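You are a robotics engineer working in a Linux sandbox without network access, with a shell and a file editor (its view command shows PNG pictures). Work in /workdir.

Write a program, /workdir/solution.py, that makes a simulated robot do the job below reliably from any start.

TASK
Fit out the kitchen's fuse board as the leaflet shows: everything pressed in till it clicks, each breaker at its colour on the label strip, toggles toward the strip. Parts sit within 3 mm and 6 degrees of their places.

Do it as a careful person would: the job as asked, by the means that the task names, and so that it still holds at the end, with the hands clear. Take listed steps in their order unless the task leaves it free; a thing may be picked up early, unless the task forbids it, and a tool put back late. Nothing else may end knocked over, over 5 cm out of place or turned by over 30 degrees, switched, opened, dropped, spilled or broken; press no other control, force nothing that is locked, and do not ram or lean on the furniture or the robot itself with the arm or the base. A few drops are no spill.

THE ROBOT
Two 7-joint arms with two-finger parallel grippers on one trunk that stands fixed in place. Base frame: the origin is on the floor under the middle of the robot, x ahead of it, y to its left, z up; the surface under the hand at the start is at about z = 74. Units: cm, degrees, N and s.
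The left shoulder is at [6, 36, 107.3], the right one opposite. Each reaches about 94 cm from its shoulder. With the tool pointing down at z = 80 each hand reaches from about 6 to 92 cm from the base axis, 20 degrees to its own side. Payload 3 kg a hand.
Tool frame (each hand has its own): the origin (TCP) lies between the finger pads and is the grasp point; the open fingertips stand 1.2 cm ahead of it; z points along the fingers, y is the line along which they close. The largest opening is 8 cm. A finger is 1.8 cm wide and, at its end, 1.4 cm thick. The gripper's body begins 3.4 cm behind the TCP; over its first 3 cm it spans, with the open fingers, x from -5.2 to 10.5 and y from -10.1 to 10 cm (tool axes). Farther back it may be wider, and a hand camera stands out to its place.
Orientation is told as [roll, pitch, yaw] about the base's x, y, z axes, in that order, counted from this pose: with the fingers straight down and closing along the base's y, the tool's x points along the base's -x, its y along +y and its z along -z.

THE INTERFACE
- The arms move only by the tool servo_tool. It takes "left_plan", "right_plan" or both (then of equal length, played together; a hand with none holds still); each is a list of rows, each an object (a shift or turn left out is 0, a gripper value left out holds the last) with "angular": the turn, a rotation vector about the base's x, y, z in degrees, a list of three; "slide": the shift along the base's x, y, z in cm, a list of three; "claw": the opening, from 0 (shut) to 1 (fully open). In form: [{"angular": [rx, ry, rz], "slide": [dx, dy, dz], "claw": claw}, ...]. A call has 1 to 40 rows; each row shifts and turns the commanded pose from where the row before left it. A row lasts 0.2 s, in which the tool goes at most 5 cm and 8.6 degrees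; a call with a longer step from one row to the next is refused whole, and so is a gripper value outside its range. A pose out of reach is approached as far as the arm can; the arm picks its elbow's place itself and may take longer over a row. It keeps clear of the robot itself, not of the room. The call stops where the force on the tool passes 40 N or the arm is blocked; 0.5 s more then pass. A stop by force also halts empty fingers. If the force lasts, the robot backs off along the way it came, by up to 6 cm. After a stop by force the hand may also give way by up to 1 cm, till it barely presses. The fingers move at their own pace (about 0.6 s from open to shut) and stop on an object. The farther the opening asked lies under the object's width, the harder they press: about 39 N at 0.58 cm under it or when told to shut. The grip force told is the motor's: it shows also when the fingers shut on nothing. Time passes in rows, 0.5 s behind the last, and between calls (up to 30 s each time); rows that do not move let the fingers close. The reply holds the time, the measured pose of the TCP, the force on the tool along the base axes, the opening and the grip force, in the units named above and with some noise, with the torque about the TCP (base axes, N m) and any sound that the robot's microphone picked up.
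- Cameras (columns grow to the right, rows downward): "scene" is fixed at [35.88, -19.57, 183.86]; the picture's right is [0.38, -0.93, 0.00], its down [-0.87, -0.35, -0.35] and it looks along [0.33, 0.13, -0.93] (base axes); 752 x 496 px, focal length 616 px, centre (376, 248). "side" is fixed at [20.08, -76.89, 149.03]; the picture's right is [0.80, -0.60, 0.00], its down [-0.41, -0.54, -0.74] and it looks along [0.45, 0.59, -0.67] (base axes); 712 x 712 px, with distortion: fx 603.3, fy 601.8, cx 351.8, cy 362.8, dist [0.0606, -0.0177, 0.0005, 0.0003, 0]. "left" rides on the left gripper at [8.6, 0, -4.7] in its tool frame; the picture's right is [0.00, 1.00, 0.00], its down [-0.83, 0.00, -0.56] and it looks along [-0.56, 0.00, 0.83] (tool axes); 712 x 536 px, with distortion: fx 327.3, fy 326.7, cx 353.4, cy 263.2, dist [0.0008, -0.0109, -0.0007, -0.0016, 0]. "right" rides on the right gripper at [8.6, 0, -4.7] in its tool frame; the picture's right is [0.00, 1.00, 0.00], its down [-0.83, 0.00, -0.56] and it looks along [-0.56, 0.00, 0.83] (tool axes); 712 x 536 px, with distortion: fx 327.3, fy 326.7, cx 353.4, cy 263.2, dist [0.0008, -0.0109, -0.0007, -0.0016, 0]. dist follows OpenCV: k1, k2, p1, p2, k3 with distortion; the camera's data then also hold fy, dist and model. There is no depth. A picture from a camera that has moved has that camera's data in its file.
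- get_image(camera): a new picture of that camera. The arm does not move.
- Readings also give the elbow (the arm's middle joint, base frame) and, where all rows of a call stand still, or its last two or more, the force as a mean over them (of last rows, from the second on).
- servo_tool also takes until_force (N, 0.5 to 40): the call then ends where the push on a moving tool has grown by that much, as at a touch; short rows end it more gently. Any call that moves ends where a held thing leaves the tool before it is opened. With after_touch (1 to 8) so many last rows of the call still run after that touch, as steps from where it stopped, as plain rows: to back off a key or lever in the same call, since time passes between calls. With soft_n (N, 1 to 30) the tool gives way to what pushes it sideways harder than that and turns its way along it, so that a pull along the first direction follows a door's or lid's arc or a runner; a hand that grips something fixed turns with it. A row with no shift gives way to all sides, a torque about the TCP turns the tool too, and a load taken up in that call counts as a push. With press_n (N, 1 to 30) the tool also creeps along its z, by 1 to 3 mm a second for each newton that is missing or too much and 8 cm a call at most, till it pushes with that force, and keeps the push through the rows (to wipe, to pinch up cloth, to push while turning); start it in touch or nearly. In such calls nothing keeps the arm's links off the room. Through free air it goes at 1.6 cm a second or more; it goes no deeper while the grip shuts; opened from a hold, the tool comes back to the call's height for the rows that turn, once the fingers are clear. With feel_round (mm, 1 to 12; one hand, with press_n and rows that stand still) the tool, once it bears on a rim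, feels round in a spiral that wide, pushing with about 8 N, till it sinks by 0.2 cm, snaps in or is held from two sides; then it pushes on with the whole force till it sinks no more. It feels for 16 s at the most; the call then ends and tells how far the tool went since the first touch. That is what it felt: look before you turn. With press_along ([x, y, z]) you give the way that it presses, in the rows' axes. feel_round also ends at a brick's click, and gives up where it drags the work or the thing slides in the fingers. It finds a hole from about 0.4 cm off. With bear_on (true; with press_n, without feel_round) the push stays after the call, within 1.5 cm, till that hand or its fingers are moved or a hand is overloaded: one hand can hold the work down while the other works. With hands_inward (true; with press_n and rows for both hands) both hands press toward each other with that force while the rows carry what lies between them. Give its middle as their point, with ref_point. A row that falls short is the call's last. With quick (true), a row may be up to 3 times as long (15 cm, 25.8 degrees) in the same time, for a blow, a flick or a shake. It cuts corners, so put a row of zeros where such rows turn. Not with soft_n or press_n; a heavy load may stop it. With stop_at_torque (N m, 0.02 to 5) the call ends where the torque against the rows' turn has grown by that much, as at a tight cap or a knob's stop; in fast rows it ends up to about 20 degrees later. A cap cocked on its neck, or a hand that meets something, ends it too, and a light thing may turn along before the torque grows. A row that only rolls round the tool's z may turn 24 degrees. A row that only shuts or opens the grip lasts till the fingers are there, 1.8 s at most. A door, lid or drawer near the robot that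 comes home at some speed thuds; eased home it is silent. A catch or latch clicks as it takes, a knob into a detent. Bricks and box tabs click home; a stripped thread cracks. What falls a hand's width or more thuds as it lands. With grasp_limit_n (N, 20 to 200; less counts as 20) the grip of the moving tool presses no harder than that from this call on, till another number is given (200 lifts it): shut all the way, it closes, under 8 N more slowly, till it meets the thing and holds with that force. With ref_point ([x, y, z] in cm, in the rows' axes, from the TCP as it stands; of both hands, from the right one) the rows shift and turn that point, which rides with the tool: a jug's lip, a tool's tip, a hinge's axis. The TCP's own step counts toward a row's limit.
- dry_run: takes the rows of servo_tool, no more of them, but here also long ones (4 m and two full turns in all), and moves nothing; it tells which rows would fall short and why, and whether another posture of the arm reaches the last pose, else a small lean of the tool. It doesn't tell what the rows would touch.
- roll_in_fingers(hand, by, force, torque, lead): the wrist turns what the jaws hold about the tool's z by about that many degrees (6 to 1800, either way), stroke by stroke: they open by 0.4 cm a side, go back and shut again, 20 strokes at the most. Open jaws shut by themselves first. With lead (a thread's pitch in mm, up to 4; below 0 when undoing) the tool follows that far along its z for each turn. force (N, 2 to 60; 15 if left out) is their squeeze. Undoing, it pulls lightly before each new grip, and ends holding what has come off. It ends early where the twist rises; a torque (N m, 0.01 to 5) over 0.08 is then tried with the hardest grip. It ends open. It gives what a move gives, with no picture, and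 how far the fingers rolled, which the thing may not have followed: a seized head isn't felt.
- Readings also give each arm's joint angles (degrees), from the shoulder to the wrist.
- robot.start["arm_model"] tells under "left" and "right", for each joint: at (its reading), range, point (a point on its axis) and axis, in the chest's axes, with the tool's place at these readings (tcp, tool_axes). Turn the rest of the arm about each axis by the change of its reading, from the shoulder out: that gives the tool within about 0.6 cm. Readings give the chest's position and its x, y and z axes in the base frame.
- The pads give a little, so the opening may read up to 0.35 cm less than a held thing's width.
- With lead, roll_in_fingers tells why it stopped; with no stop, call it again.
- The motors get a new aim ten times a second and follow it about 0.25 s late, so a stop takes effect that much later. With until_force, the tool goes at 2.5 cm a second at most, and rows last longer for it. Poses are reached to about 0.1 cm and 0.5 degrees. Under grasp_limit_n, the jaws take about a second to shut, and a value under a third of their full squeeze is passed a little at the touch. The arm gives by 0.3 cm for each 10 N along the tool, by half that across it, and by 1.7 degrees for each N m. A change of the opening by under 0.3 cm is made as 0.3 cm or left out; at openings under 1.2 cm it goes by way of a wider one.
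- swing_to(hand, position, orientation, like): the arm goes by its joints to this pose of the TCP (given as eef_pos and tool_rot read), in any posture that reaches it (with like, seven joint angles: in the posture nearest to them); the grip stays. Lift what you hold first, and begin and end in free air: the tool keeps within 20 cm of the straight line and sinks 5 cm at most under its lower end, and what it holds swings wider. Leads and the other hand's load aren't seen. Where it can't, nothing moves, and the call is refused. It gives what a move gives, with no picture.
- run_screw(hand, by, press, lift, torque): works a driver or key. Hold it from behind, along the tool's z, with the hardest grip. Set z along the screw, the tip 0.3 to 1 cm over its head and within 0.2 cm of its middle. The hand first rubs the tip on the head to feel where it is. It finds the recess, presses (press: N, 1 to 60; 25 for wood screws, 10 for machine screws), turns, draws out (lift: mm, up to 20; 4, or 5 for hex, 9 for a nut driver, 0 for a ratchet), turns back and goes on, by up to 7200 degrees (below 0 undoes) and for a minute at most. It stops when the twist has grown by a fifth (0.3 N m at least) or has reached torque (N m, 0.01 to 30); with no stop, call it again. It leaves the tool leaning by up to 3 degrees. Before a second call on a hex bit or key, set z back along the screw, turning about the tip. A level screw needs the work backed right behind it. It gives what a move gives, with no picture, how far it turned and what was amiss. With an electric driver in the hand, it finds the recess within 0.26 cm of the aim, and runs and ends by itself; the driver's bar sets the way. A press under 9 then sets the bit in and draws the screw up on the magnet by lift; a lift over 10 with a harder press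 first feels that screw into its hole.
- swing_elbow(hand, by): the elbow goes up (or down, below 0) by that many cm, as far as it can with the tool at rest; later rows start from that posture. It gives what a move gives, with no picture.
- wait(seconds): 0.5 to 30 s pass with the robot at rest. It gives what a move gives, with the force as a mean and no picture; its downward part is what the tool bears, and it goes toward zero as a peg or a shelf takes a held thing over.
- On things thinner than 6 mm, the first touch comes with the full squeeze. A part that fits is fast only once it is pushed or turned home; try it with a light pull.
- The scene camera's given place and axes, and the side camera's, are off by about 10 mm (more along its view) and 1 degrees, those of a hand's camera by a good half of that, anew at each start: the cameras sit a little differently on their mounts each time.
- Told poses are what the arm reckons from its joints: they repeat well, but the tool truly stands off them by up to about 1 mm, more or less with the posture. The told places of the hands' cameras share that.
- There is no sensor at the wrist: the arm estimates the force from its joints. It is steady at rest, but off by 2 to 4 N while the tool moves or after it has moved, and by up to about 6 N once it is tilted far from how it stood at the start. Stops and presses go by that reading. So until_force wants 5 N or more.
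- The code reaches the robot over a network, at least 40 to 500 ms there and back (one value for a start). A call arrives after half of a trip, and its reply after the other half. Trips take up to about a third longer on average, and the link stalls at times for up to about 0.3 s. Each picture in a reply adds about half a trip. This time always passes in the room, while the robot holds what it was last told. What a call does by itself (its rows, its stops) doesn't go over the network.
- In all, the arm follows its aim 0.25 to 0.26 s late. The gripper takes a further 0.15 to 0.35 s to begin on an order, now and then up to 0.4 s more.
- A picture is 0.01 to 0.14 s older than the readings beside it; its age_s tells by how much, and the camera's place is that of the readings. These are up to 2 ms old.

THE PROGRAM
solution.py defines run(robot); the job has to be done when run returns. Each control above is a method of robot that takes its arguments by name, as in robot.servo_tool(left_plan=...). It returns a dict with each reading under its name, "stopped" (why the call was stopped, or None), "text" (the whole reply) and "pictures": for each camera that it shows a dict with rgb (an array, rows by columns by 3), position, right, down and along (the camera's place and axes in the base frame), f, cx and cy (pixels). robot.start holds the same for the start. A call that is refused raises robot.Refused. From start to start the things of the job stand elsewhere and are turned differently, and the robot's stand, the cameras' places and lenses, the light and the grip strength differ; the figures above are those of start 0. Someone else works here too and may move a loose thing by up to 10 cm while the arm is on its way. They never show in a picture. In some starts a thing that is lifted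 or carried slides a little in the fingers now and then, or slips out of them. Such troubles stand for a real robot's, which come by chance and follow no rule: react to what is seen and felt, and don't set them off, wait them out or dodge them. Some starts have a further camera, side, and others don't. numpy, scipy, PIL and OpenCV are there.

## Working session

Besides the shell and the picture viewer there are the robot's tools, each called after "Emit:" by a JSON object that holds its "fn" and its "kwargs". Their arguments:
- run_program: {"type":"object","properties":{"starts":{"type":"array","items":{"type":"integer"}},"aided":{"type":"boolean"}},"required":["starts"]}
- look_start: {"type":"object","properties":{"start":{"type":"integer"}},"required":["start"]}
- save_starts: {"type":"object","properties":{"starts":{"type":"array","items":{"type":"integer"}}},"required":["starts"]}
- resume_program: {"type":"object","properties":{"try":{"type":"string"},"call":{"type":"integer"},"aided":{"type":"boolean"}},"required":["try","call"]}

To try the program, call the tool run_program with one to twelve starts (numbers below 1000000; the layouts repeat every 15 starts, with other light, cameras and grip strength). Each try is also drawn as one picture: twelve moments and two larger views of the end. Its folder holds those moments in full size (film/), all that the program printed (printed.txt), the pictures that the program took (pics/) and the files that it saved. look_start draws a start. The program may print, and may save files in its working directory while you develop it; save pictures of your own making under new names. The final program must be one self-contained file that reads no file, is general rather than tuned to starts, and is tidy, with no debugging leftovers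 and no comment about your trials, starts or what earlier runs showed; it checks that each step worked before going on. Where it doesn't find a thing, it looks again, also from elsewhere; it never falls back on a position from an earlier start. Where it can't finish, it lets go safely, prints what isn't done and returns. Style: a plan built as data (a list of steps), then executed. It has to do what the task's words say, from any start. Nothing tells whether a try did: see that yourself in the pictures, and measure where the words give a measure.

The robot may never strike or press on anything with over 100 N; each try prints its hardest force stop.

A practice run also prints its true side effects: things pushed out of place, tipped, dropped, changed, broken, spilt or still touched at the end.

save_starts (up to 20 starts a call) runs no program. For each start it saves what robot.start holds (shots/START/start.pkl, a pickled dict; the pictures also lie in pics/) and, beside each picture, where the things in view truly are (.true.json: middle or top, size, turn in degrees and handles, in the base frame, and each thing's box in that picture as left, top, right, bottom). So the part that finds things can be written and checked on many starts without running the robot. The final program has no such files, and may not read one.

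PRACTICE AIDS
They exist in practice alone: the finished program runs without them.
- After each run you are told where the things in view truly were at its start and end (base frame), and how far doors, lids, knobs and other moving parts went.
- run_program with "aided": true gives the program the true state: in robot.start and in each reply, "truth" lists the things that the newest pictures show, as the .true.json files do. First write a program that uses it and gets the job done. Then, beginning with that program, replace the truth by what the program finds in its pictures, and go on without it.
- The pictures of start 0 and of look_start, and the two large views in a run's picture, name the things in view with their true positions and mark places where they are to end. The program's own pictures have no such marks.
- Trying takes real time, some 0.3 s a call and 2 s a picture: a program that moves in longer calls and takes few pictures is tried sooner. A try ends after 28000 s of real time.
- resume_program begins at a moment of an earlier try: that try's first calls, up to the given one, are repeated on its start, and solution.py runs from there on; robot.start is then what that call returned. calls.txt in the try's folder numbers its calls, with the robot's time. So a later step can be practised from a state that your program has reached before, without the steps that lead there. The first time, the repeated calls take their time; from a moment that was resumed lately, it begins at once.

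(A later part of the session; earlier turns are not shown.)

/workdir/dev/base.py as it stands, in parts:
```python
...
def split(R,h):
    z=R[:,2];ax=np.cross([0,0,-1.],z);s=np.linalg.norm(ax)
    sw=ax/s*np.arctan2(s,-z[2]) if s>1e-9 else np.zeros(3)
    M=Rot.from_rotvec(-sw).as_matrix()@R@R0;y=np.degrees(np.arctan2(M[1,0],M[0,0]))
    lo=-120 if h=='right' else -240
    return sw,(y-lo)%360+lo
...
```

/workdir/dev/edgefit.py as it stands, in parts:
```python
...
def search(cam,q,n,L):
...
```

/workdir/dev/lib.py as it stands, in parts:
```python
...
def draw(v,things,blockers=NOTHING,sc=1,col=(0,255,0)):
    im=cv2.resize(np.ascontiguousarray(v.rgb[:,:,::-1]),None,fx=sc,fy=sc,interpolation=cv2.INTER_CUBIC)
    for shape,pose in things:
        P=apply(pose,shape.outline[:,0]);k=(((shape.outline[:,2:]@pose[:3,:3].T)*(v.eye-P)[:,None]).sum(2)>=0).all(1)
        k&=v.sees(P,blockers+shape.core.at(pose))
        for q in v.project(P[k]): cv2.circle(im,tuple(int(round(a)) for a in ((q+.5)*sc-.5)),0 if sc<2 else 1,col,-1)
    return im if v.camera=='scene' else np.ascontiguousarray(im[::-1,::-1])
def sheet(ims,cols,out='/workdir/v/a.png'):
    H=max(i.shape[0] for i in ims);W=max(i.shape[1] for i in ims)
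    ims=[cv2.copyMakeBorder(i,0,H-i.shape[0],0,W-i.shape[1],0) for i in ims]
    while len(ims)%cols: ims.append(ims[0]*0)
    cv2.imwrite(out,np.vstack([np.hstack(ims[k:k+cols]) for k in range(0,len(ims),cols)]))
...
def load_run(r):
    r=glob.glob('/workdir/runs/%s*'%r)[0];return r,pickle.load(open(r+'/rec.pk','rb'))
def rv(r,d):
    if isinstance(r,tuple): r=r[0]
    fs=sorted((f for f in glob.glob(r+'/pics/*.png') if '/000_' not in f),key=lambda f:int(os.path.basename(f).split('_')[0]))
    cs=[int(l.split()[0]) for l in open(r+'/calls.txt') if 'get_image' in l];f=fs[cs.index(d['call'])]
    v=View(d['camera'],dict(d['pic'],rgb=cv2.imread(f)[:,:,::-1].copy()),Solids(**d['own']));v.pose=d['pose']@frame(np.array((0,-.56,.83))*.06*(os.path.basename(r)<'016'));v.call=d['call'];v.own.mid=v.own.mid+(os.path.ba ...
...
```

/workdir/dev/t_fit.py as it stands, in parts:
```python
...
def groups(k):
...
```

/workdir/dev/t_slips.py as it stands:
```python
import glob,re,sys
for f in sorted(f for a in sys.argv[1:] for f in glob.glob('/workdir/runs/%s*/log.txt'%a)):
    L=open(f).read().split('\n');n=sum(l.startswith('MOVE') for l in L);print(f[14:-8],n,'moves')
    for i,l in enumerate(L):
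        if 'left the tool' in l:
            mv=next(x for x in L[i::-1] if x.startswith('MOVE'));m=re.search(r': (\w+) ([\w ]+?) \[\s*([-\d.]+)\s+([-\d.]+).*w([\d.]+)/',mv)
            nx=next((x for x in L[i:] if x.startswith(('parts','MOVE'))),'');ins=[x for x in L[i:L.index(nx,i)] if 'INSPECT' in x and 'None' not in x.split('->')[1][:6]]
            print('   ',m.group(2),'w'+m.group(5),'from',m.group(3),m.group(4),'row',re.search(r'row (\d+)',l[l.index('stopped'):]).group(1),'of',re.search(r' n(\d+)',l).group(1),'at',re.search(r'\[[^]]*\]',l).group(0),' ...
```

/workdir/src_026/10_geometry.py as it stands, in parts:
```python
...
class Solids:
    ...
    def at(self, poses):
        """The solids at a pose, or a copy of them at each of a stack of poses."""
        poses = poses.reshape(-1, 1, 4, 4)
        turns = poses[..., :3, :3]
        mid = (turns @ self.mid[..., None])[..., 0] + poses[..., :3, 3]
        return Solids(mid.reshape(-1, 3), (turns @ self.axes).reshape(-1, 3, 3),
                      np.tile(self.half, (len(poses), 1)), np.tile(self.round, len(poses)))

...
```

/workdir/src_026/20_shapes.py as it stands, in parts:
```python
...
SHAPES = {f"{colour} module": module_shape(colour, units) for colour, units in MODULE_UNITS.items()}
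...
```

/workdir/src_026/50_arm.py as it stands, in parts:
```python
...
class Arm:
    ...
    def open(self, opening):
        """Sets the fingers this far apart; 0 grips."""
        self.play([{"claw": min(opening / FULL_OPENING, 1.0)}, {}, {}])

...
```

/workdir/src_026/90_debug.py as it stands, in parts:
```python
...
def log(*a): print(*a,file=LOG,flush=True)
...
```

```bash
cd /workdir; cat > dev/t_nc.py <<'E'
import glob,re,sys
for f in sorted(glob.glob('/workdir/runs/0[12]*/log.txt')):
    if '025_' in f: continue
    L=open(f).read().split('\n');ns=sum('left the tool' in l for l in L)
    for i,l in enumerate(L):
        if 'did not close' in l or 'not where it was seen' in l:
            k=next(j for j in range(i,-1,-1) if L[j].startswith('MOVE'));mv=L[k]
            m=re.search(r': (\w+) ([\w ]+?) \[\s*([-\d.]+)\s+([-\d.]+).*w([\d./]+) (tilt\d+)',mv)
            nx=next((j for j in range(i,len(L)) if L[j].startswith(('parts','MOVE'))),len(L)-1);ins=[x for x in L[i:nx] if 'INSPECT' in x]
            p=[x for x in L[k:i] if x.startswith('  place')]
            print(f[14:-8],'slips',ns,'mv#',sum(x.startswith('MOVE') for x in L[:i]),m.groups(),re.search(r'op [\d. ]+t [\d.]+.*',L[i-1]).group(0)[:60] if 'close' in l else 'NOTSEEN',p[-1][-16:] if p else '','=>',[re.search(r"\[\(.*",x).group(0) for x in ins if '[(' in x][:1])
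E
python3 dev/t_nc.py | cut -c1-230
```

```text
016_start17 slips 3 mv# 23 ('right', 'black module', '76.04', '-46.5', '4.5/6.1', 'tilt45') NOTSEEN share 0.28 False => []
016_start44 slips 0 mv# 5 ('right', 'green bar', '93.66', '-37.15', '1.4/8.0', 'tilt30') op 0.0 36.1 t 268.1   share 0.85 True => []
016_start50 slips 0 mv# 7 ('right', 'grommet', '93.', '-47.98', '3.0/4.6', 'tilt35') op 0.0 34.0 t 736.0   share 1.00 True => []
016_start53 slips 0 mv# 5 ('right', 'green bar', '86.22', '-47.08', '1.4/6.0', 'tilt10') NOTSEEN share 0.37 False => []
016_start53 slips 0 mv# 8 ('left', 'blue bar', '83.3', '23.53', '7.0/8.0', 'tilt7') op 0.0 26.1 t 552.9 ['stops so far: 3, the hardest at 44 N']  share 0.72 True => []
016_start53 slips 0 mv# 9 ('left', 'blue bar', '81.29', '33.25', '7.0/8.0', 'tilt4') NOTSEEN share 0.45 False => []
016_start55 slips 0 mv# 1 ('right', 'grommet', '67.96', '-65.36', '3.0/4.6', 'tilt15') NOTSEEN share 0.34 False => []
016_start55 slips 0 mv# 2 ('right', 'grommet', '68.03', '-64.98', '3.0/4.6', 'tilt34') NOTSEEN share 0.22 False => []
016_start55 slips 0 mv# 3 ('right', 'grommet', '68.', '-64.97', '3.0/4.6', 'tilt28') op 0.0 29.1 t 589.5  share 0.14 False => []
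016_start55 slips 0 mv# 4 ('right', 'grommet', '67.85', '-63.26', '3.0/4.6', 'tilt15') NOTSEEN share 0.22 False => []
016_start55 slips 0 mv# 6 ('right', 'grommet', '59.47', '-9.15', '3.0/4.6', 'tilt15') NOTSEEN share 0.28 False => []
016_start55 slips 0 mv# 8 ('right', 'grommet', '58.58', '-9.03', '3.0/4.6', 'tilt15') NOTSEEN share 0.28 False => []
016_start56 slips 1 mv# 7 ('left', 'blue bar', '83.98', '22.36', '1.4/3.8', 'tilt12') NOTSEEN share 0.56 False => []
016_start56 slips 1 mv# 12 ('left', 'blue bar', '89.31', '11.32', '7.0/8.0', 'tilt35') NOTSEEN share 0.30 False => []
020_start44 slips 0 mv# 1 ('right', 'grommet', '77.4', '-60.21', '3.0/4.6', 'tilt20') op 0.0 36.5 t 105.0   share 1.00 True => []
020_start56 slips 2 mv# 11 ('right', 'blue bar', '59.49', '-13.49', '7.0/8.0', 'tilt0') NOTSEEN share 0.28 False => []
020_start59 slips 1 mv# 1 ('right', 'grommet', '77.35', '-60.16', '3.0/4.6', 'tilt20') op 0.0 33.8 t 106.7   share 1.00 True => []
020_start65 slips 0 mv# 8 ('left', 'blue bar', '83.84', '21.37', '7.0/8.0', 'tilt6') NOTSEEN share 0.33 False => []
020_start65 slips 0 mv# 12 ('left', 'blue bar', '90.99', '11.31', '7.0/8.0', 'tilt35') op 0.0 36.2 t 658.6   share 0.83 True => []
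020_start67 slips 2 mv# 5 ('right', 'green bar', '85.99', '-47.19', '7.0/8.0', 'tilt7') NOTSEEN share 0.30 False => []
020_start67 slips 2 mv# 21 ('right', 'black module', '62.48', '8.97', '4.5/6.1', 'tilt45') NOTSEEN share 0.43 False => []
024_start59 slips 2 mv# 10 ('right', 'green bar', '77.49', '-24.53', '0.0/0.0', 'tilt0') NOTSEEN share 0.50 False => ["[('green earth bar', [77.6, -24.5, 76.4], 80)]"]
024_start64 slips 1 mv# 1 ('right', 'grommet', '72.82', '-61.92', '3.0/4.6', 'tilt20') op 0.0 30.2 t 104.6   share 1.00 True => ["[('cable grommet', [67.1, -56.9, 74.8], 0)]"]
024_start65 slips 0 mv# 4 ('right', 'grommet', '93.05', '-47.84', '3.0/4.6', 'tilt35') op 0.0 35.9 t 298.2   share 1.00 True => ["[('green earth bar', [89.1, -33.1, 75.2], 0)]"]
024_start69 slips 2 mv# 5 ('right', 'green bar', '93.05', '-43.81', '7.0/8.0', 'tilt35') NOTSEEN share 0.33 False => ["[('green earth bar', [93.1, -43.8, 75.2], 0)]"]
024_start70 slips 0 mv# 6 ('left', 'blue bar', '85.78', '23.21', '7.0/8.0', 'tilt15') NOTSEEN share 0.46 False => ["[('blue neutral bar', [85.8, 23.3, 75.2], 0)]"]
024_start73 slips 0 mv# 5 ('left', 'blue bar', '90.5', '30.01', '7.0/8.0', 'tilt25') op 0.0 30.6 t 302.2   share 0.83 True => []
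024_start75 slips 5 mv# 6 ('right', 'green bar', '94.57', '-38.05', '7.0/8.0', 'tilt35') op 0.0 24.0 t 453.4   share 0.80 True => ["[('green earth bar', [90.0, -29.3, 75.2], 0)]"]
026_start86 slips 1 mv# 4 ('right', 'grommet', '58.99', '-11.99', '3.0/4.6', 'tilt5') op 0.0 29.9 t 241.0   share 1.00 True => ["[('cable grommet', [57.2, -4.4, 74.8], 0)]"]
026_start87 slips 2 mv# 8 ('left', 'blue bar', '90.12', '17.06', '7.0/8.0', 'tilt30') op 0.0 36.2 t 441.4   share 0.79 True => ["[('blue neutral bar', [88.6, 23.4, 75.2], 0)]"]
026_start88 slips 0 mv# 15 ('right', 'white module', '74.2', '-40.56', '4.5/6.1', 'tilt0') NOTSEEN share 0.29 False => []
026_start89 slips 0 mv# 3 ('left', 'grommet', '77.52', '29.38', '3.0/4.6', 'tilt0') op 0.0 32.1 t 188.4   share 1.00 True => ["[('cable grommet', [84.8, 25.8, 74.8], 0)]"]
026_start89 slips 0 mv# 8 ('right', 'green bar', '93.64', '-36.76', '7.0/8.0', 'tilt40') op 0.0 34.8 t 444.6   share 0.80 True => ["[('green earth bar', [97.2, -34.3, 75.2], 0)]"]
```

```bash
cd /workdir; python3 dev/t_slips.py 024 026 | cut -c1-170
```

```text
024_start17 37 moves
    green bar w1.4 from 90.73 -39.85 row 14 of 14 at [72.24, -68.82, 85.19] thud ->  [81.63 14.12 75.25] up[ 0. -0. 1.] 
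    black module w4.5 from 60.8 6.47 row 4 of 11 at [60.79, 6.21, 90.63]  ->  [60.59 1.5 76.45] up[-0. 0.98 0.2 ] 
    orange module w4.5 from 71.12 -45.3 row 4 of 14 at [71.12, -45.61, 89.92]  ->  [60.6 1.51 76.43] up[0. 0.98 0.2 ] 
    orange module w4.5 from 74.55 31.54 row 16 of 19 at [72.09, -6.99, 91.27]  ->  [60.59 1.5 76.45] up[-0. 0.98 0.2 ] 
024_start44 27 moves
024_start56 3 moves
    grommet w3.0 from 76.83 25.71 row 7 of 19 at [59.5, -9.02, 81.77]  -> missing []
024_start59 33 moves
    orange module w4.5 from 75.8 -45.77 row 4 of 10 at [74.99, -46.6, 89.32]  ->  [ 75.83 -45.89 77.64] up[-0. -0. 1.] 
    green bar w7.0 from 71.49 -72.03 row 19 of 23 at [77.28, -19.58, 85.12]  ->  [ 60.97 -57.05 77.73] up[-0. -0. 1.] 
024_start64 29 moves
    green bar w7.0 from 76. -63.01 row 4 of 20 at [76.31, -59.9, 85.05]  ->  [ 77.07 -63.08 75.25] up[0. 0. 1.] 
024_start65 27 moves
024_start69 30 moves
    blue module w4.5 from 62.9 19.3 row 5 of 15 at [63.41, 17.11, 91.08]  ->  [62.77 28.95 77.3 ] up[-0. -0. 1.] 
    green module w4.5 from 65.49 10.47 row 5 of 17 at [65.61, 8.3, 91.07]  ->  [62.76 28.95 77.3 ] up[-0. -0. 1.] 
024_start70 25 moves
024_start71 25 moves
024_start72 26 moves
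    blue bar w7.0 from 59.53 -18. row 4 of 10 at [61.36, -17.9, 85.16]  ->  [ 59.43 -16.47 75.25] up[ 0. -0. 1.] 
024_start73 5 moves
024_start75 38 moves
    grommet w3.0 from 86.42 -57.51 row 10 of 16 at [84.72, -35.25, 85.79] thud ->  [ 85.17 -40.24 74.83] up[-0. -0. 1.] 
    black module w4.5 from 74.57 -39.3 row 5 of 14 at [74.39, -37.63, 91.02]  ->  [ 79.16 -67.55 74.85] up[-0. 1. 0.] 
    orange module w4.5 from 76.1 11.46 row 6 of 13 at [75.61, 7.45, 91.17]  ->  [ 79.15 -67.55 74.85] up[0. 1. 0.] 
    black module w4.5 from 74.67 -44.1 row 6 of 20 at [75.52, -46.52, 90.09]  ->  [ 79.17 -67.54 74.85] up[0. 1. 0.] 
    black module w4.5 from 76.04 -46.35 row 5 of 12 at [75.48, -43.13, 90.33]  ->  [ 76.2 -46.48 77.64] up[-0. -0. 1.] 
026_start84 29 moves
    orange module w4.5 from 77.85 12.35 row 11 of 19 at [75.66, 28.22, 84.5]  ->  [79.79 25.91 74.85] up[-0. 1. 0.] q1.06 []
    orange module w4.5 from 61.98 12.01 row 4 of 17 at [62.07, 11.95, 89.9]  ->  [63.5 10.33 77.64] up[-0. 0. 1.] 
026_start85 9 moves
    blue bar w7.0 from 60.49 -7.5 row 4 of 9 at [65.21, -10.07, 81.55] thud -> missing ['blue bar']
026_start86 29 moves
    orange module w4.5 from 74.77 -47.39 row 7 of 15 at [74.04, -40.09, 91.12] thud ->  [ 81.57 -45.39 74.85] up[ 0. -1. 0.] q1.01 [('orange breaker', [81.6, -45.4, 74.9]
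026_start87 31 moves
    grommet w3.0 from 59.52 -8.96 row 2 of 2 at [83.24, -26.88, 82.12]  ->  [ 83.23 -26.92 75.78] up[0.01 0.01 1. ] q1.15 [('cable grommet', [83.2, -27.0, 75.8], 0)]
    green module w4.5 from 67.02 9.04 row 5 of 17 at [67.32, 6.26, 91.0]  ->  [63.68 5.35 74.85] up[0. 1. 0.] 
026_start88 26 moves
026_start89 9 moves
```

```bash
cd /workdir; cat > dev/t_sl2.py <<'E'
import glob,re,sys,numpy as np
rows=[]
for f in sorted(f for a in sys.argv[1:] for f in glob.glob('/workdir/runs/%s*/log.txt'%a)):
    L=open(f).read().split('\n')
    for i,l in enumerate(L):
        if 'left the tool' in l:
            mv=next(x for x in L[i::-1] if x.startswith('MOVE'));m=re.search(r': (\w+) ([\w ]+?) \[\s*([-\d.]+)\s+([-\d.]+).*w([\d.]+)/',mv)
            k=m.group(2);at=np.array(eval(re.search(r'\[[^]]*\]',l).group(0)))
            nx=next((x for x in L[i:] if x.startswith('parts')),'');pv=next(x for x in L[i::-1] if x.startswith('parts'))
            tag=k.split()[0][:3]+k[-3]
            get=lambda s:[(np.array([float(a),float(b)]),c) for a,b,c in re.findall(tag+r'\(([-\d.]+),([-\d.]+),([^)]*)\)',s)]
            new=[(p,c) for p,c in get(nx) if all(np.linalg.norm(p-q)>.6 for q,_ in get(pv))] or get(nx)
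            best=min(new,key=lambda x:np.linalg.norm(x[0]-at[:2]),default=None)
            prev=next(x for x in L[i-1::-1] if re.match(r'\s+c\d+ [lr] ',x));p0=np.array(eval(re.search(r'\[[^]]*\]',prev).group(0)))
            rows.append((k.split()[-1],m.group(5),'%s r%s/%s from%s at%s %s %s'%(f[14:-8],re.search(r'row (\d+)',l[l.index('stopped'):]).group(1),re.search(r' n(\d+)',l).group(1),p0[:2].round(),at.round(),'thud'*l.count('thud'),'MISSING' if k in nx.split(']')[0] else best and 'd=%.1f %s %s'%(np.linalg.norm(best[0]-at[:2]),best[0],'lying' if 'up' in best[1] else ''))))
for r in sorted(rows): print(*r)
E
python3 dev/t_sl2.py 016 018 019 020 021 022 023 024 026
```

```text
bar 1.4 016_start45 r16/16 from[82. 25.] at[60. -9. 85.]  d=1.6 [ 60.3 -10.4] lying
bar 1.4 016_start56 r7/14 from[86.  6.] at[77. -0. 85.]  d=17.1 [89.5 11.6] lying
bar 1.4 024_start17 r14/14 from[ 90. -42.] at[ 72. -69.  85.] thud d=1.8 [ 74.  -68.4] 
bar 7.0 020_start17 r4/12 from[59. -9.] at[ 61. -10.  85.]  d=2.0 [58.8 -9.3] lying
bar 7.0 020_start67 r4/10 from[60. -9.] at[ 61. -10.  85.]  d=1.8 [59.7 -8.9] 
bar 7.0 024_start59 r19/23 from[ 71. -72.] at[ 77. -20.  85.]  d=4.9 [ 77.5 -24.5] lying
bar 7.0 024_start64 r4/20 from[ 76. -63.] at[ 76. -60.  85.]  d=3.3 [ 77.1 -63.1] 
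bar 7.0 024_start72 r4/10 from[ 60. -18.] at[ 61. -18.  85.]  d=2.4 [ 59.4 -16.5] 
bar 7.0 026_start85 r4/9 from[60. -8.] at[ 65. -10.  82.] thudthud MISSING
grommet 3.0 020_start64 r15/20 from[ 73. -62.] at[ 80. -24.  86.]  d=8.9 [ 76.  -32.3] lying
grommet 3.0 024_start56 r7/19 from[60. -9.] at[60. -9. 82.]  None
grommet 3.0 024_start75 r10/16 from[ 87. -58.] at[ 85. -35.  86.] thud d=5.0 [ 85.2 -40.2] 
grommet 3.0 026_start87 r2/2 from[ 83. -27.] at[ 83. -27.  82.]  d=0.0 [ 83.2 -26.9] lying
module 3.5 020_start66 r4/7 from[79.  3.] at[77.  1. 89.]  d=2.3 [79.2  2.1] 
module 4.5 016_start17 r4/9 from[ 73. -38.] at[ 73. -37.  90.]  d=6.9 [ 73.2 -44.1] lying
module 4.5 016_start17 r5/12 from[75. 33.] at[73. 30. 89.]  d=2.3 [72.9 32.7] lying
module 4.5 016_start17 r7/13 from[79. 21.] at[75. 29. 89.] thud d=2.0 [74.7 27.2] lying
module 4.5 016_start18 r17/19 from[65. 12.] at[65. 12. 81.]  d=3.0 [63.1  9.8] lying
module 4.5 016_start18 r4/15 from[63. 21.] at[63. 21. 91.]  d=2.0 [64.4 19. ] lying
module 4.5 020_start56 r4/12 from[ 62. -48.] at[ 63. -48.  91.]  d=0.6 [ 61.9 -48.2] 
module 4.5 020_start56 r4/19 from[62. 15.] at[62. 15. 91.]  d=45.5 [106.   27.4] lying
module 4.5 020_start59 r4/5 from[ 71. -42.] at[ 71. -42.  89.]  d=5.0 [ 67.  -44.7] lying
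module 4.5 020_start63 r4/10 from[62.  6.] at[61.  6. 90.]  d=1.5 [61.4  4. ] 
module 4.5 020_start66 r4/13 from[ 66. -41.] at[ 66. -41.  89.]  d=4.2 [ 67.5 -45.2] lying
module 4.5 020_start66 r5/19 from[62. 15.] at[62. 15. 87.]  d=0.3 [62.6 14.7] 
module 4.5 020_start67 r6/11 from[60.  6.] at[62.  3. 91.]  d=4.0 [59.4  0.3] lying
module 4.5 024_start17 r16/19 from[75. 31.] at[72. -7. 91.]  d=10.2 [71.6  3.2] lying
module 4.5 024_start17 r4/11 from[61.  6.] at[61.  6. 91.]  d=4.7 [60.6  1.5] lying
module 4.5 024_start17 r4/14 from[ 71. -46.] at[ 71. -46.  90.]  d=3.3 [ 72.6 -48.6] lying
module 4.5 024_start59 r4/10 from[ 76. -46.] at[ 75. -47.  89.]  d=1.1 [ 75.8 -45.9] 
module 4.5 024_start69 r5/15 from[63. 19.] at[63. 17. 91.]  d=6.5 [57.3 19.2] lying
module 4.5 024_start69 r5/17 from[65. 10.] at[66.  8. 91.]  d=1.7 [67.   9.3] 
module 4.5 024_start75 r5/12 from[ 76. -47.] at[ 75. -43.  90.]  d=3.4 [ 76.2 -46.5] 
module 4.5 024_start75 r5/14 from[ 75. -40.] at[ 74. -38.  91.]  d=6.5 [ 74.7 -44.1] lying
module 4.5 024_start75 r6/13 from[76. 11.] at[76.  7. 91.]  d=3.6 [79.   8.6] lying
module 4.5 024_start75 r6/20 from[ 76. -46.] at[ 76. -47.  90.]  d=0.3 [ 75.4 -46.8] lying
module 4.5 026_start84 r11/19 from[76. 28.] at[76. 28. 84.]  d=4.7 [79.8 25.9] lying
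module 4.5 026_start84 r4/17 from[62. 12.] at[62. 12. 90.]  d=2.2 [63.5 10.3] 
module 4.5 026_start86 r7/15 from[ 75. -48.] at[ 74. -40.  91.] thud d=9.2 [ 81.6 -45.4] lying
module 4.5 026_start87 r5/17 from[67.  9.] at[67.  6. 91.]  d=3.7 [63.7  5.4] lying
```

```bash
cd /workdir; cat > dev/t_mv.py <<'E'
import glob,re,sys,numpy as np
for f in sorted(glob.glob('/workdir/runs/0[12]*/log.txt')):
    if '025_' in f: continue
    L=open(f).read().split('\n')
    for i,l in enumerate(L):
        if 'did not close' in l:
            mv=next(x for x in L[i::-1] if x.startswith('MOVE'));m=re.search(r': (\w+) ([\w ]+?) \[\s*([-\d.]+)\s+([-\d.]+)',mv);k=m.group(2);at=np.array([float(m.group(3)),float(m.group(4))])
            nx=next((x for x in L[i:] if x.startswith('parts')),'');pv=next(x for x in L[i::-1] if x.startswith('parts'))
            tag=(k.split()[0][:3]+k[-3]) if k!='grommet' else 'grom'
            get=lambda s:[(np.array([float(a),float(b)]),c) for a,b,c in re.findall(tag+r'\(([-\d.]+),([-\d.]+),([^)]*)\)',s)]
            new=[(p,c) for p,c in get(nx) if all(np.linalg.norm(p-q)>.6 for q,_ in get(pv))]
            R=lambda p:min(np.hypot(p[0]-6,p[1]-s) for s in (36,-36))
            print(f[14:-8],k,at,'R%.1f'%R(at),[c[:4] for p,c in get(pv) if np.linalg.norm(p-at)<1],'->',[(p,'R%.1f'%R(p),c) for p,c in new])
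E
python3 dev/t_mv.py
```

```text
016_start44 green bar [ 93.66 -37.15] R87.7 ['-16 '] -> [(array([ 98. , -37.4]), 'R92.0', '-43 q0.38')]
016_start50 grommet [ 93.   -47.98] R87.8 ['-50 '] -> [(array([ 83.2, -49.7]), 'R78.4', '7 q0.41 z75.1 up[-0.48  0.29  0.83]')]
016_start53 blue bar [83.3  23.53] R78.3 ['-25 '] -> [(array([81.3, 33.3]), 'R75.3', '-26 q0.24')]
016_start55 grommet [ 68.   -64.97] R68.4 ['37 q'] -> [(array([ 90. , -73.7]), 'R92.1', '-119 q0.27 z85.3 up[ 0.77 -0.64  0.02]')]
020_start44 grommet [ 77.4  -60.21] R75.4 ['45 q'] -> [(array([ 70.7, -61.4]), 'R69.5', '-35 q0.70')]
020_start59 grommet [ 77.35 -60.16] R75.3 ['-37 '] -> [(array([ 69.5, -63.7]), 'R69.3', '-40 q0.64')]
020_start65 blue bar [90.99 11.31] R88.5 ['20 q'] -> [(array([94.8, 16.5]), 'R90.9', '22 q0.45')]
024_start64 grommet [ 72.82 -61.92] R71.7 ['-72 '] -> [(array([ 67.1, -56.8]), 'R64.5', '67 q0.93')]
024_start65 grommet [ 93.05 -47.84] R87.9 ['-64 '] -> [(array([ 90., -39.]), 'R84.1', '-56 q0.93')]
024_start73 blue bar [90.5  30.01] R84.7 ['-5 q'] -> []
024_start75 green bar [ 94.57 -38.05] R88.6 ['-8 q'] -> [(array([ 90. , -29.2]), 'R84.3', '-6 q0.46')]
026_start86 grommet [ 58.99 -11.99] R58.2 [] -> [(array([57.2, -4.4]), 'R60.2', '-15 q1.71')]
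026_start87 blue bar [90.12 17.06] R86.2 ['-10 '] -> [(array([88.6, 23.4]), 'R83.6', '-8 q0.97')]
026_start89 grommet [77.52 29.38] R71.8 ['-50 '] -> [(array([84.7, 25.9]), 'R79.3', '-90 q1.64')]
026_start89 green bar [ 93.64 -36.76] R87.6 ['-16 '] -> [(array([ 97.2, -34.3]), 'R91.2', '-35 q0.87')]
```

View /workdir/runs/026_start89/film.png

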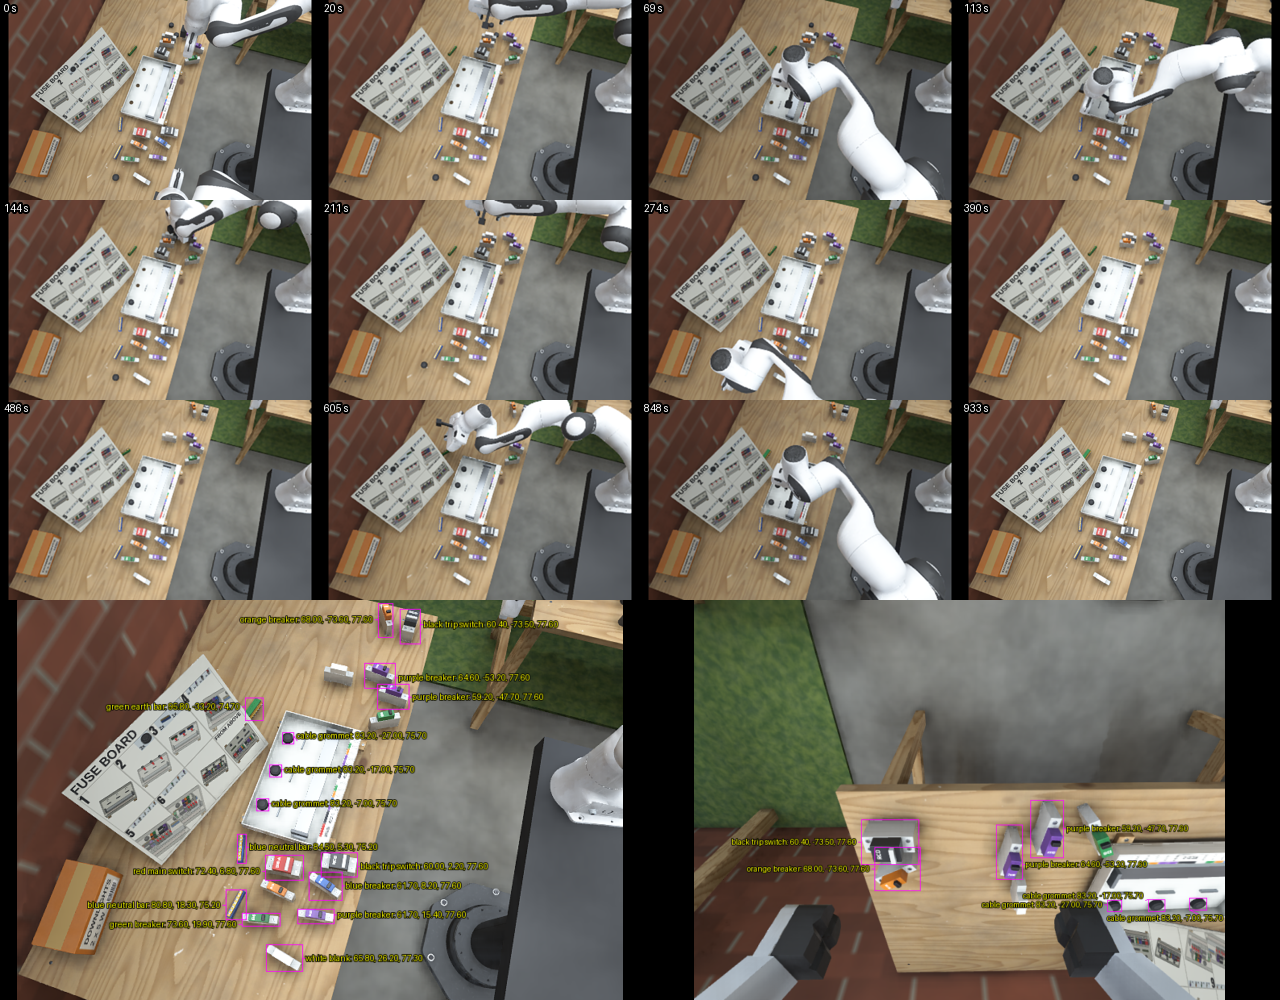

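```bash
cd /workdir; f=runs/026_start88/log.txt; n=$(grep -n "  !" $f | head -1 | cut -d: -f1); sed -n "$((n-6)),\$p" $f | grep -v -E "^    c[0-9]+ (elbow|swing)" | awk '/^    c/{k++; if(k>4&&!/stopped|heard/)next} !/^    c/{k=0} {print}' | head -48 | cut -c1-250; grep -o "whiu([^)]*)" $f
```

```text
    c326 r n3  [71.5, -6.36, 81.75] [-0.1, -0.6, 89.9] F [-1.6, -0.2, 2.4] op 6.1 0.0 t 598.9 
    c327 r n2  [71.1, -6.51, 84.53] [0.3, 0.1, 89.9] F [0.5, -1.0, -0.7] op 6.1 0.1 t 599.9 
MOVE c328 for white module label 7 of the strip: right white module [ 74.2  -40.56  77.3 ] w4.5/6.1 tilt0 head98 st60.0 -> SEAT tilt0 head90 st62.6 cost 0.9 t0.2
    c329 r n3  [71.09, -6.52, 84.5] [0.4, 0.1, 89.9] F [0.4, -1.1, -0.7] op 6.1 0.1 t 601.1 
    c330 r n12  [74.25, -40.85, 85.83] [0.1, -0.3, 98.3] F [0.3, -0.5, 1.1] op 6.1 0.0 t 604.3 
  place [-0.  0.  0.]/[ 0. -0.  0.] share 0.29 False
  !reach: the white module is not where it was seen
    c332 r n3  [74.25, -40.84, 85.82] [0.1, -0.3, 98.3] F [0.2, -0.7, 1.3] op 6.1 0.1 t 605.8 
    c333 r n2  [74.24, -40.85, 87.94] [0.1, -0.3, 98.3] F [-0.2, 0.6, 1.9] op 6.1 0.0 t 606.7 
    c334 r n3  [74.21, -40.83, 88.03] [0.1, -0.3, 98.3] F [-0.3, -1.2, 0.8] op 8.0 0.1 t 608.3 
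    c335 r n8  [75.06, -47.09, 102.26] [-0.4, 0.2, 90.2] F [-0.8, -1.5, -0.9] op 8.0 0.0 t 610.4 
  INSPECT white module [ 74.18 -40.52  77.3 ] q0.87 4 -> [ 74.19 -40.53  77.3 ] up[0. 0. 1.] q1.01 []
parts t61 missing [] puru(70.7,-48.0,9 q0.73) orau(77.8,21.4,-2 q0.79) greu(77.4,27.7,7 q0.73) puru(62.3,22.9,-2 q0.73) blau(76.0,-29.5,1 q0.78) whiu(60.8,34.7,18 q0.83) whiu(74.2,-40.5,9 q1.01)
    c382 r n18  [39.99, -63.0, 103.23] [0.1, -0.1, 0.1] F [-0.4, -1.5, 1.4] op 8.0 0.0 t 718.3 
MOVE c384 for white module label 7 of the strip: left white module [60.81 34.7  77.3 ] w4.5/6.1 tilt5 head-72 st46.1 -> SEAT tilt5 head-90 st69.5 cost 1.7 t7.8
    c385 l n3  [39.92, 63.1, 103.21] [-0.2, -0.2, -0.1] F [0.6, -2.4, 0.2] op 6.1 0.1 t 721.6 
    c386 l n14  [60.89, 34.58, 83.8] [0.1, -4.9, -72.1] F [1.5, -0.3, 0.4] op 6.1 0.0 t 725.7 
  place [ 0.   -0.01 -0.  ]/[-0.  -0.  -0.6] share 0.78 True
    c388 l n2  [60.92, 34.35, 83.82] [0.1, -4.9, -72.7] F [2.2, -1.3, -0.2] op 6.1 0.1 t 726.8 
    c389 l n9 until=6  [60.9, 34.42, 80.07] [-0.1, -5.0, -72.9] F [0.4, -0.5, 0.7] op 6.1 0.0 t 729.1 
    c390 l n2 until=8  [60.9, 34.41, 80.07] [-0.1, -5.1, -72.9] F [0.3, -0.4, 0.6] op 6.1 0.0 t 730.1 
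    c391 l n3  [60.88, 34.42, 80.11] [-0.5, -4.9, -72.9] F [-1.1, -2.8, 3.8] op 4.46 39.3 t 731.1 ['stops so far: 1, the hardest at 40 N', 'stopped in row 1 (left hand): the force on the tool passed its limit at 40 N (the readings']
  !check_hold: the white module is not held as it was taken
  !press_home: the white module is not held as it was taken
    c394 l n3  [71.6, -8.69, 91.12] [0.7, -5.3, -89.9] F [0.6, -1.0, -0.1] op 6.06 0.0 t 738.4 ['stops so far: 1, the hardest at 40 N']
    c395 l n2  [71.6, -8.69, 91.12] [0.7, -5.3, -89.9] F [0.6, -1.0, 0.0] op 6.06 0.0 t 739.4 ['stops so far: 1, the hardest at 40 N']
    c396 r n3  [39.98, -63.02, 103.27] [-0.2, 0.1, 0.1] F [0.4, -0.2, 1.2] op 8.0 0.0 t 740.6 ['stops so far: 1, the hardest at 40 N']
    c397 l n26  [40.1, 63.09, 103.3] [-0.5, 0.1, -0.4] F [0.9, -3.2, -1.5] op 6.06 0.1 t 746.3 ['stops so far: 1, the hardest at 40 N']
  INSPECT white module [60.6  34.52 77.3 ] q0.82 4 -> [60.56 34.51 77.3 ] up[-0. -0.  1.] q1.00 [('white blank', [60.5, 34.5, 77.3], 0)]
parts t46 missing [] puru(70.7,-48.0,10 q0.78) orau(77.8,21.4,-2 q0.73) greu(77.4,27.7,7 q0.74) puru(62.3,22.9,-2 q0.73) blau(76.0,-29.5,1 q0.78) whiu(74.2,-40.5,9 q0.83) whiu(60.6,34.5,17 q1.00)
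    c443 l n17  [39.98, 62.93, 103.21] [-0.1, 0.0, -0.2] F [0.2, -0.8, 0.5] op 7.96 0.0 t 847.6 ['stops so far: 1, the hardest at 40 N']
MOVE c445 for white module label 7 of the strip: right white module [ 74.19 -40.52  77.3 ] w4.5/6.1 tilt10 head99 st59.3 -> SEAT tilt10 head90 st64.1 cost 7.6 t8.7
    c446 r n3  [39.93, -63.08, 103.22] [0.2, 0.3, 0.0] F [0.2, 0.1, 1.5] op 6.1 0.0 t 851.4 ['stops so far: 1, the hardest at 40 N']
    c447 r n17  [74.3, -40.89, 83.88] [-0.3, 9.9, 98.8] F [0.5, -1.1, 0.6] op 6.1 0.0 t 855.4 ['stops so far: 1, the hardest at 40 N']
  place [-0.05 -0.04 -0.  ]/[ 0.  -0.   0.1] share 0.74 True
    c449 r n2  [74.2, -40.83, 83.85] [-0.2, 9.9, 98.9] F [1.2, -0.8, 0.5] op 6.1 0.0 t 856.5 ['stops so far: 1, the hardest at 40 N']
    c450 r n9 until=6  [74.24, -40.91, 80.26] [0.0, 10.2, 99.2] F [-0.4, -1.4, -0.6] op 6.1 0.0 t 858.8 ['stops so far: 1, the hardest at 40 N']
    c451 r n2 until=8  [74.13, -40.82, 80.11] [0.4, 9.8, 99.3] F [0.3, -0.1, 1.2] op 6.1 0.1 t 859.8 ['stops so far: 1, the hardest at 40 N']
    c452 r n3  [74.13, -40.83, 80.1] [0.4, 9.8, 99.3] F [0.3, -0.1, 1.2] op 4.5 38.7 t 861.3 ['stops so far: 1, the hardest at 40 N']
  hold [ 0.01 -0.02 -0.06]/[-0.9 -0.5 -0.2] share 0.85 of 2
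  seat [-0.07 -0.   -0.04] [-0.05 -0.02  0.  ] share 0.94
    c455 r n2  [71.43, -8.72, 91.19] [0.7, 9.4, 90.3] F [0.9, 1.0, 0.5] op 4.5 38.8 t 866.1 ['stops so far: 1, the hardest at 40 N']
    c456 r n14 until=6  [71.59, -8.71, 84.65] [0.4, 9.0, 90.3] F [1.0, -1.8, 0.4] op 4.5 39.2 t 869.5 ['stops so far: 1, the hardest at 40 N']
  hold [-0.02 -0.    0.05]/[ 0.1 -0.   0.1] share 0.87 of 2
  seat [-0.08 -0.   -0.03] [-0.03 -0.04 -0.04] share 0.96
    c458 r n2 until=12  [71.51, -8.33, 84.76] [0.7, 9.4, 90.3] F [0.5, 0.1, 1.2] op 4.5 39.6 t 870.5 ['stops so far: 1, the hardest at 40 N']
    c459 r n2 until=12  [71.57, -8.26, 84.61] [0.5, 9.1, 90.0] F [0.8, -0.6, 0.3] op 4.5 39.1 t 871.5 ['stops so far: 1, the hardest at 40 N']
    c460 r n2 until=12  [71.52, -8.36, 84.7] [0.5, 9.1, 90.0] F [-0.2, -0.7, -0.9] op 4.5 38.9 t 872.5 ['stops so far: 1, the hardest at 40 N']
whiu(60.8,34.7,18 q0.77)
whiu(74.2,-40.6,8 q0.70)
whiu(60.8,34.7,18 q0.83)
whiu(74.2,-40.5,9 q1.01)
whiu(74.2,-40.5,9 q0.83)
whiu(60.6,34.5,17 q1.00)
```

```bash
cd /workdir; f=runs/026_start88/log.txt; grep -E "^    c39[1-3] " $f | cut -c1-420; grep -E "^ *39[0-3] " runs/026_start88/calls.txt | cut -c1-300; grep -h -B2 -A2 "passed its limit" runs/02[046]*/log.txt | cut -c1-200 | grep -B1 -A1 "passed its" | head -50
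cat > dev/t_p1.py <<'E'
exec(open('/workdir/dev/lib.py').read())
r,rec=load_run('026_start88');ims=[]
for x in rec:
    if x[0]=='place' and x[2]=='white module':
        v=rv(r,x[1]);ims.append(draw(v,[(SHAPES[x[2]],x[4])]))
sheet(ims[:4],2)
E
python3 dev/t_p1.py
```

```text
    c391 l n3  [60.88, 34.42, 80.11] [-0.5, -4.9, -72.9] F [-1.1, -2.8, 3.8] op 4.46 39.3 t 731.1 ['stops so far: 1, the hardest at 40 N', 'stopped in row 1 (left hand): the force on the tool passed its limit at 40 N (the readings']
    c392 l n18  [71.58, -8.7, 91.1] [0.6, -5.2, -89.9] F [0.5, -1.0, -0.1] op 4.46 0.1 t 736.1 ['stops so far: 1, the hardest at 40 N']
390 730.1 s servo_tool
391 731.1 s servo_tool
392 736.1 s servo_tool
393 736.1 s get_image
  PRESS grommet touch [0.01 0.03 0.29]/[ 0.1  0.  -0.1] end [ 0.1   0.01 -0.11]/[ 0.3 -1.1  0. ] click False
    c161 r n5  [83.23, -27.0, 76.85] [0.1, -4.6, 0.0] F [-3.6, -0.1, 5.1] op 2.86 47.2 t 325.4 ['stops so far: 1, the hardest at 40 N', 'stopped in row 5 (right hand): the force on the tool passed its
    c162 r n2  [83.26, -27.03, 81.2] [0.1, -4.7, -0.1] F [-0.1, 1.1, 0.5] op 2.86 47.4 t 326.5 ['stops so far: 1, the hardest at 40 N']
--
  PRESS grommet touch [ 0.06 -0.03  0.15]/[ 0.1 -0.   0. ] end [ 0.11 -0.02  0.08]/[ 0.1 -1.2  0. ] click False
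    c167 r n5  [83.25, -27.0, 76.85] [0.0, -3.8, 0.0] F [-4.1, -0.7, 2.1] op 2.86 47.1 t 334.9 ['stops so far: 2, the hardest at 42 N', 'stopped in row 5 (right hand): the force on the tool passed its
    c168 r n2  [83.28, -27.0, 81.2] [0.0, -3.9, 0.0] F [-1.5, 0.2, -1.1] op 2.86 46.8 t 336.0 ['stops so far: 2, the hardest at 42 N']
--
    c391 r n10 press=30  [71.52, -12.84, 81.7] [0.1, -5.5, 90.0] F [-3.7, 1.4, 31.0] op 4.5 36.9 t 850.0 
    c392 r n5  [71.53, -12.86, 81.7] [0.2, -5.4, 90.1] F [-4.2, 0.1, 5.4] op 4.5 36.4 t 851.5 ['stops so far: 1, the hardest at 43 N', 'stopped in row 4 (right hand): the force on the tool passed its 
  PRESS blue module touch [ 0.07 -0.23  0.17]/[-0.  -0.3 -0.1] end [ 0.13 -0.18 -0.04]/[-0.1 -0.2  0.3] click False
```

View /workdir/v/a.png

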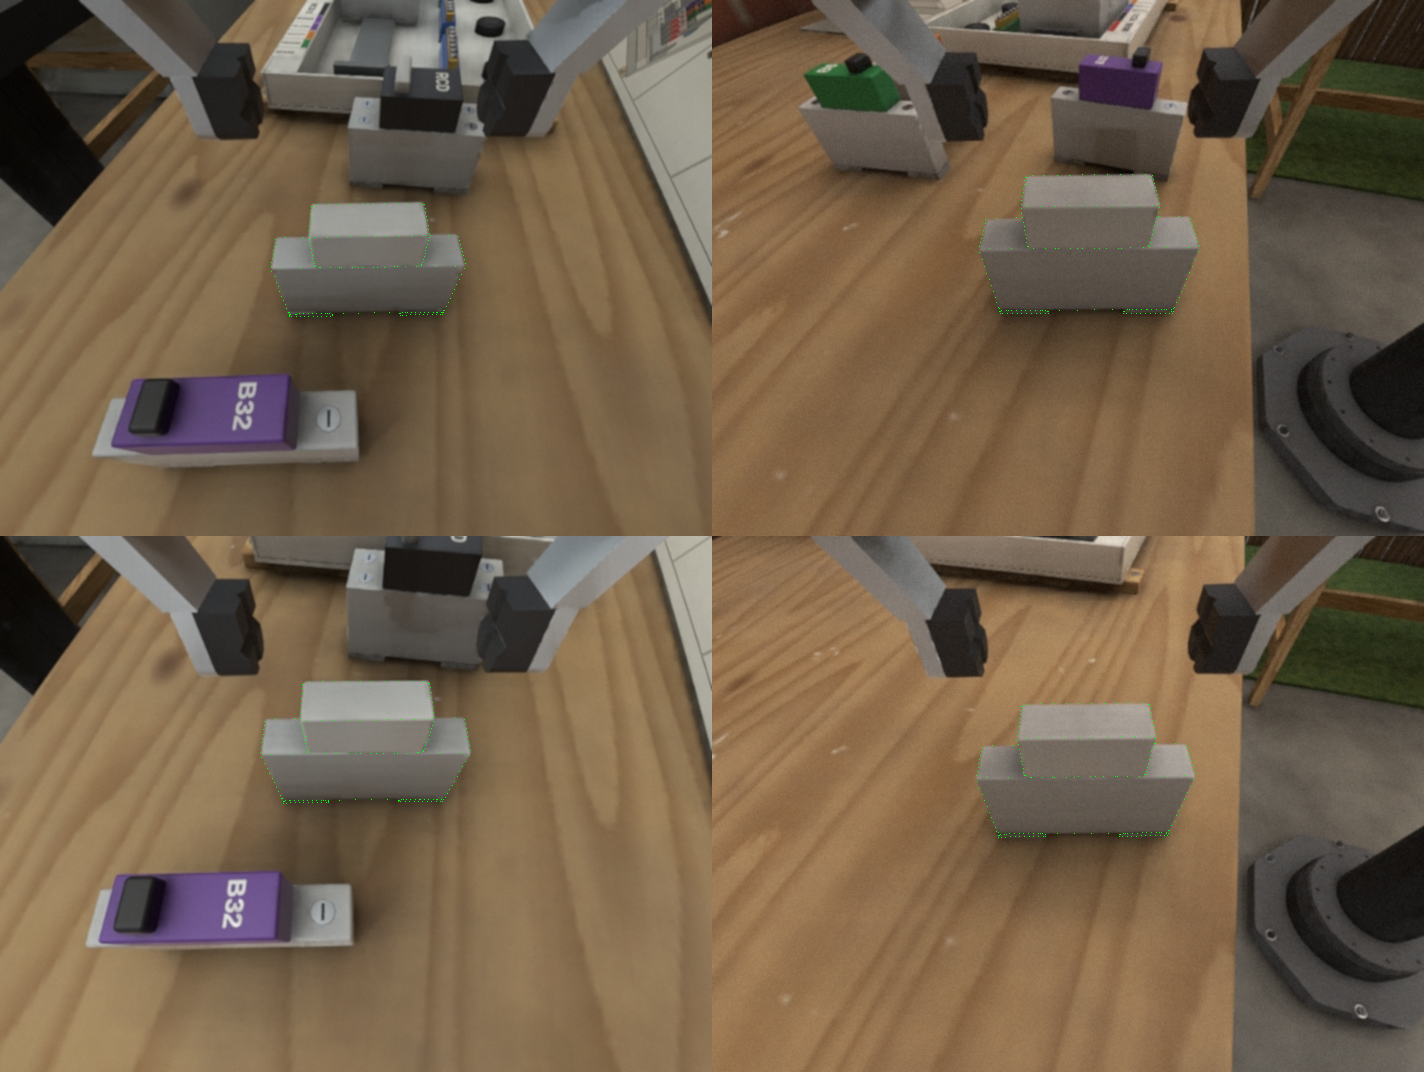

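```bash
cd /workdir; grep -n "def drags" -A32 src/60_grasp.py; grep -n "def check_place" -A16 src/70_bench.py; cat dev/t_x.py | head -20; cat dev/ed.py
```

```text
231:    def drags(self, part):
232-        """Moves that slide a part, under the shut fingertips, to where there are more ways to take it."""
233-        def hardship(pose):
234-            return -3 * np.log(np.exp(-self.ease(part, pose, askew=True) / 3.0).sum() + 1e-30)
235-
236-        tops = apply(part.pose, part.shape.skin[:, 0])
237-        tops = tops[tops[:, 2] > tops[:, 2].max() - 0.1]
238-        tops = np.r_[tops[::len(tops) // 12 + 1], [tops.mean(0)]][:, None, None]
239-        tilts = np.arange(-45, 46, 15)[:, None, None]
240-        tools = tool_at((0, 0, 0), np.arange(0, 360, 15)) @ frame(turn=tilts * (0, 1, 0))
241-        tips = (tools[..., :3, :3] @ (np.sign(tilts) * (-0.9, 0, 0) + (0, 0, 1.2))[..., None])[..., 0]
242-        tools = (frame(tops - tips) @ tools).reshape(-1, 4, 4)
243-        shut, now = np.zeros(len(tools)), hardship(part.pose)
244-        touching = self.rate(part, tools, shut, shut) + np.linalg.norm((tools[:, :3, 3] - part.centre)[:, :2], axis=1)
245-        if touching.min() == np.inf:
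246-            return
247-        for length, angle in itertools.product((2.5, 5), np.radians(np.arange(0, 360, 45))):
248-            way = frame(np.linspace(0.5, length, 10)[:, None] * (np.cos(angle), np.sin(angle), 0))
249-            on_top = self.table.margin(apply(way[-1], part.centre)) > 4
250-            if on_top and part.shape.solids.grown(-0.2).at(way @ part.pose).gaps(self.obstacles(part), 0).min() >= 0:
251-                goal = way[-1] @ part.pose
252-                then = hardship(goal)
253-                costs = touching + self.rate(part, way[-1] @ tools, shut, shut) / 2 + then + length / 2
254-                arm, touch = np.unravel_index(costs.argmin(), costs.shape)
255-                grip = np.linalg.inv(part.pose) @ tools[touch]
256-                if then < now - 1:
257-                    yield Move("drag", self.arms[arm], part, goal, costs.min() + 10 * EXTRA_MOVE, grip, grip)
258-
259-    def easiest(self, parts, seat):
260-        """The first move of the easiest way to bring one of these parts to a seat, if its neighbours gave way."""
261-        ways = [(part, self.taking(part), 1.5 * self.ease(part, seat) + GRIPS[part.kind].pressing) for part in parts]
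262-        moves = [self.cheapest(part, taking, [(seat, seating)], seat) for part, taking, seating in ways]
263-        for part, taking, seating in sorted(ways, key=lambda way: way[1].min()):
218:    def check_place(self, arm, part):
219-        """Refines where a part is by a look from just above it; returns whether it was seen there."""
220-        view, blockers = self.look(arm), self.things(part)
221-        spread = (0.4, 0.4, 0, 0, 0, 4) if part.standing else (0.25, 0.25, 0.25, 3, 3, 3)
222-        for shift in sorted(itertools.product((0, -0.7, 0.7), (0, -0.7, 0.7), [0]), key=np.linalg.norm):
223-            start = frame(shift) @ part.pose
224-            pose, share = refine(part.shape, start, [view], blockers, spread, (0.5, 0.35, 0.25, 0.15, 0.15))
225-            if share > 0.7:
226-                part.pose = pose
227-                if part.has_toggle and toggle_lead(part, [view], blockers) < -0.15:
228-                    part.pose = pose @ HALF_TURN
229-                return True
230-        return False
231-
232-    def check_hold(self, arm, view, part, grip):
233-        """The grip on a held part as the picture shows it. It takes a clearly better fit to believe in a slide."""
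234-        tool, fits, wide = arm.pose, [], (0.35, 0.25, 0.15, 0.1, 0.1)
NOMAIN=1
exec(open('/workdir/dev/t_plan.py').read())
def why(pl,p,N=8):
    g=GRIPS[p.kind];T=g.at(p.pose,True);print(p.kind,p.centre,yaw_of(p.pose))
    for a in arms:
        st=a.stretch(T);tw=a.bearing(T)[2]
        ok=np.isfinite(g.costs)&np.isfinite(a.strain(T))&(abs(T[...,2,1])<.7)
        if not ok.any(): continue
        idx=np.argwhere(ok);h=hand_at(T[ok],g.openings[ok],np.broadcast_to(g.widths,ok.shape)[ok]);h=h.grown(np.tile(0.2*(FINGER_SIDES==0),ok.sum())[:,None]);fa=a.forearm(T[ok])
        G=lambda o:np.c_[h.gaps(o,3).reshape(ok.sum(),-1),fa.gaps(o,3)]
        gr,fx,al=G(pl.ground),G(pl.fixed),G(solids_of(q for q in pl.parts if q is not p))
        good=np.flatnonzero(gr.min(1)>=.08);print(a.side,ok.sum(),len(good))
        for k in good[np.argsort(-(np.minimum(fx.min(1),.5)+.1*np.minimum(al.min(1),.5))[good])][:N]:
            i,j=idx[k];print('  ',i,'w%.2f tilt %.0f st %.1f twist %.0f'%(g.widths[j],tilt_of(T[i,j]),st[i,j],tw[i,j]),g.tools[0,j,:3,3].round(1),'fixed %.1f (box %d) loose %.1f (box %d)'%(fx[k].min(),fx[k].argmin(),al[k].min(),al[k].argmin()))
if 'NOX' not in globals():
    parts=[Part(k,p) for k,p in F[44][0]];pl=planner(44,parts,[])
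    why(pl,[q for q in parts if q.kind=='green bar'][0])
    for q in parts:
        if q.kind=='blue bar': print(q.centre,pl.taking(q).min(),pl.taking(q,*parts).min())
def sub(f,a,b):
    f='/workdir/'+f;s=open(f).read();assert s.count(a)==1,(f,a,s.count(a));open(f,'w').write(s.replace(a,b))
def between(f,a,b,new):
    f='/workdir/'+f;s=open(f).read();assert s.count(a)==1,(f,a);i=s.index(a);j=s.index(b,i) if b else len(s);open(f,'w').write(s[:i]+new+s[j:])
```

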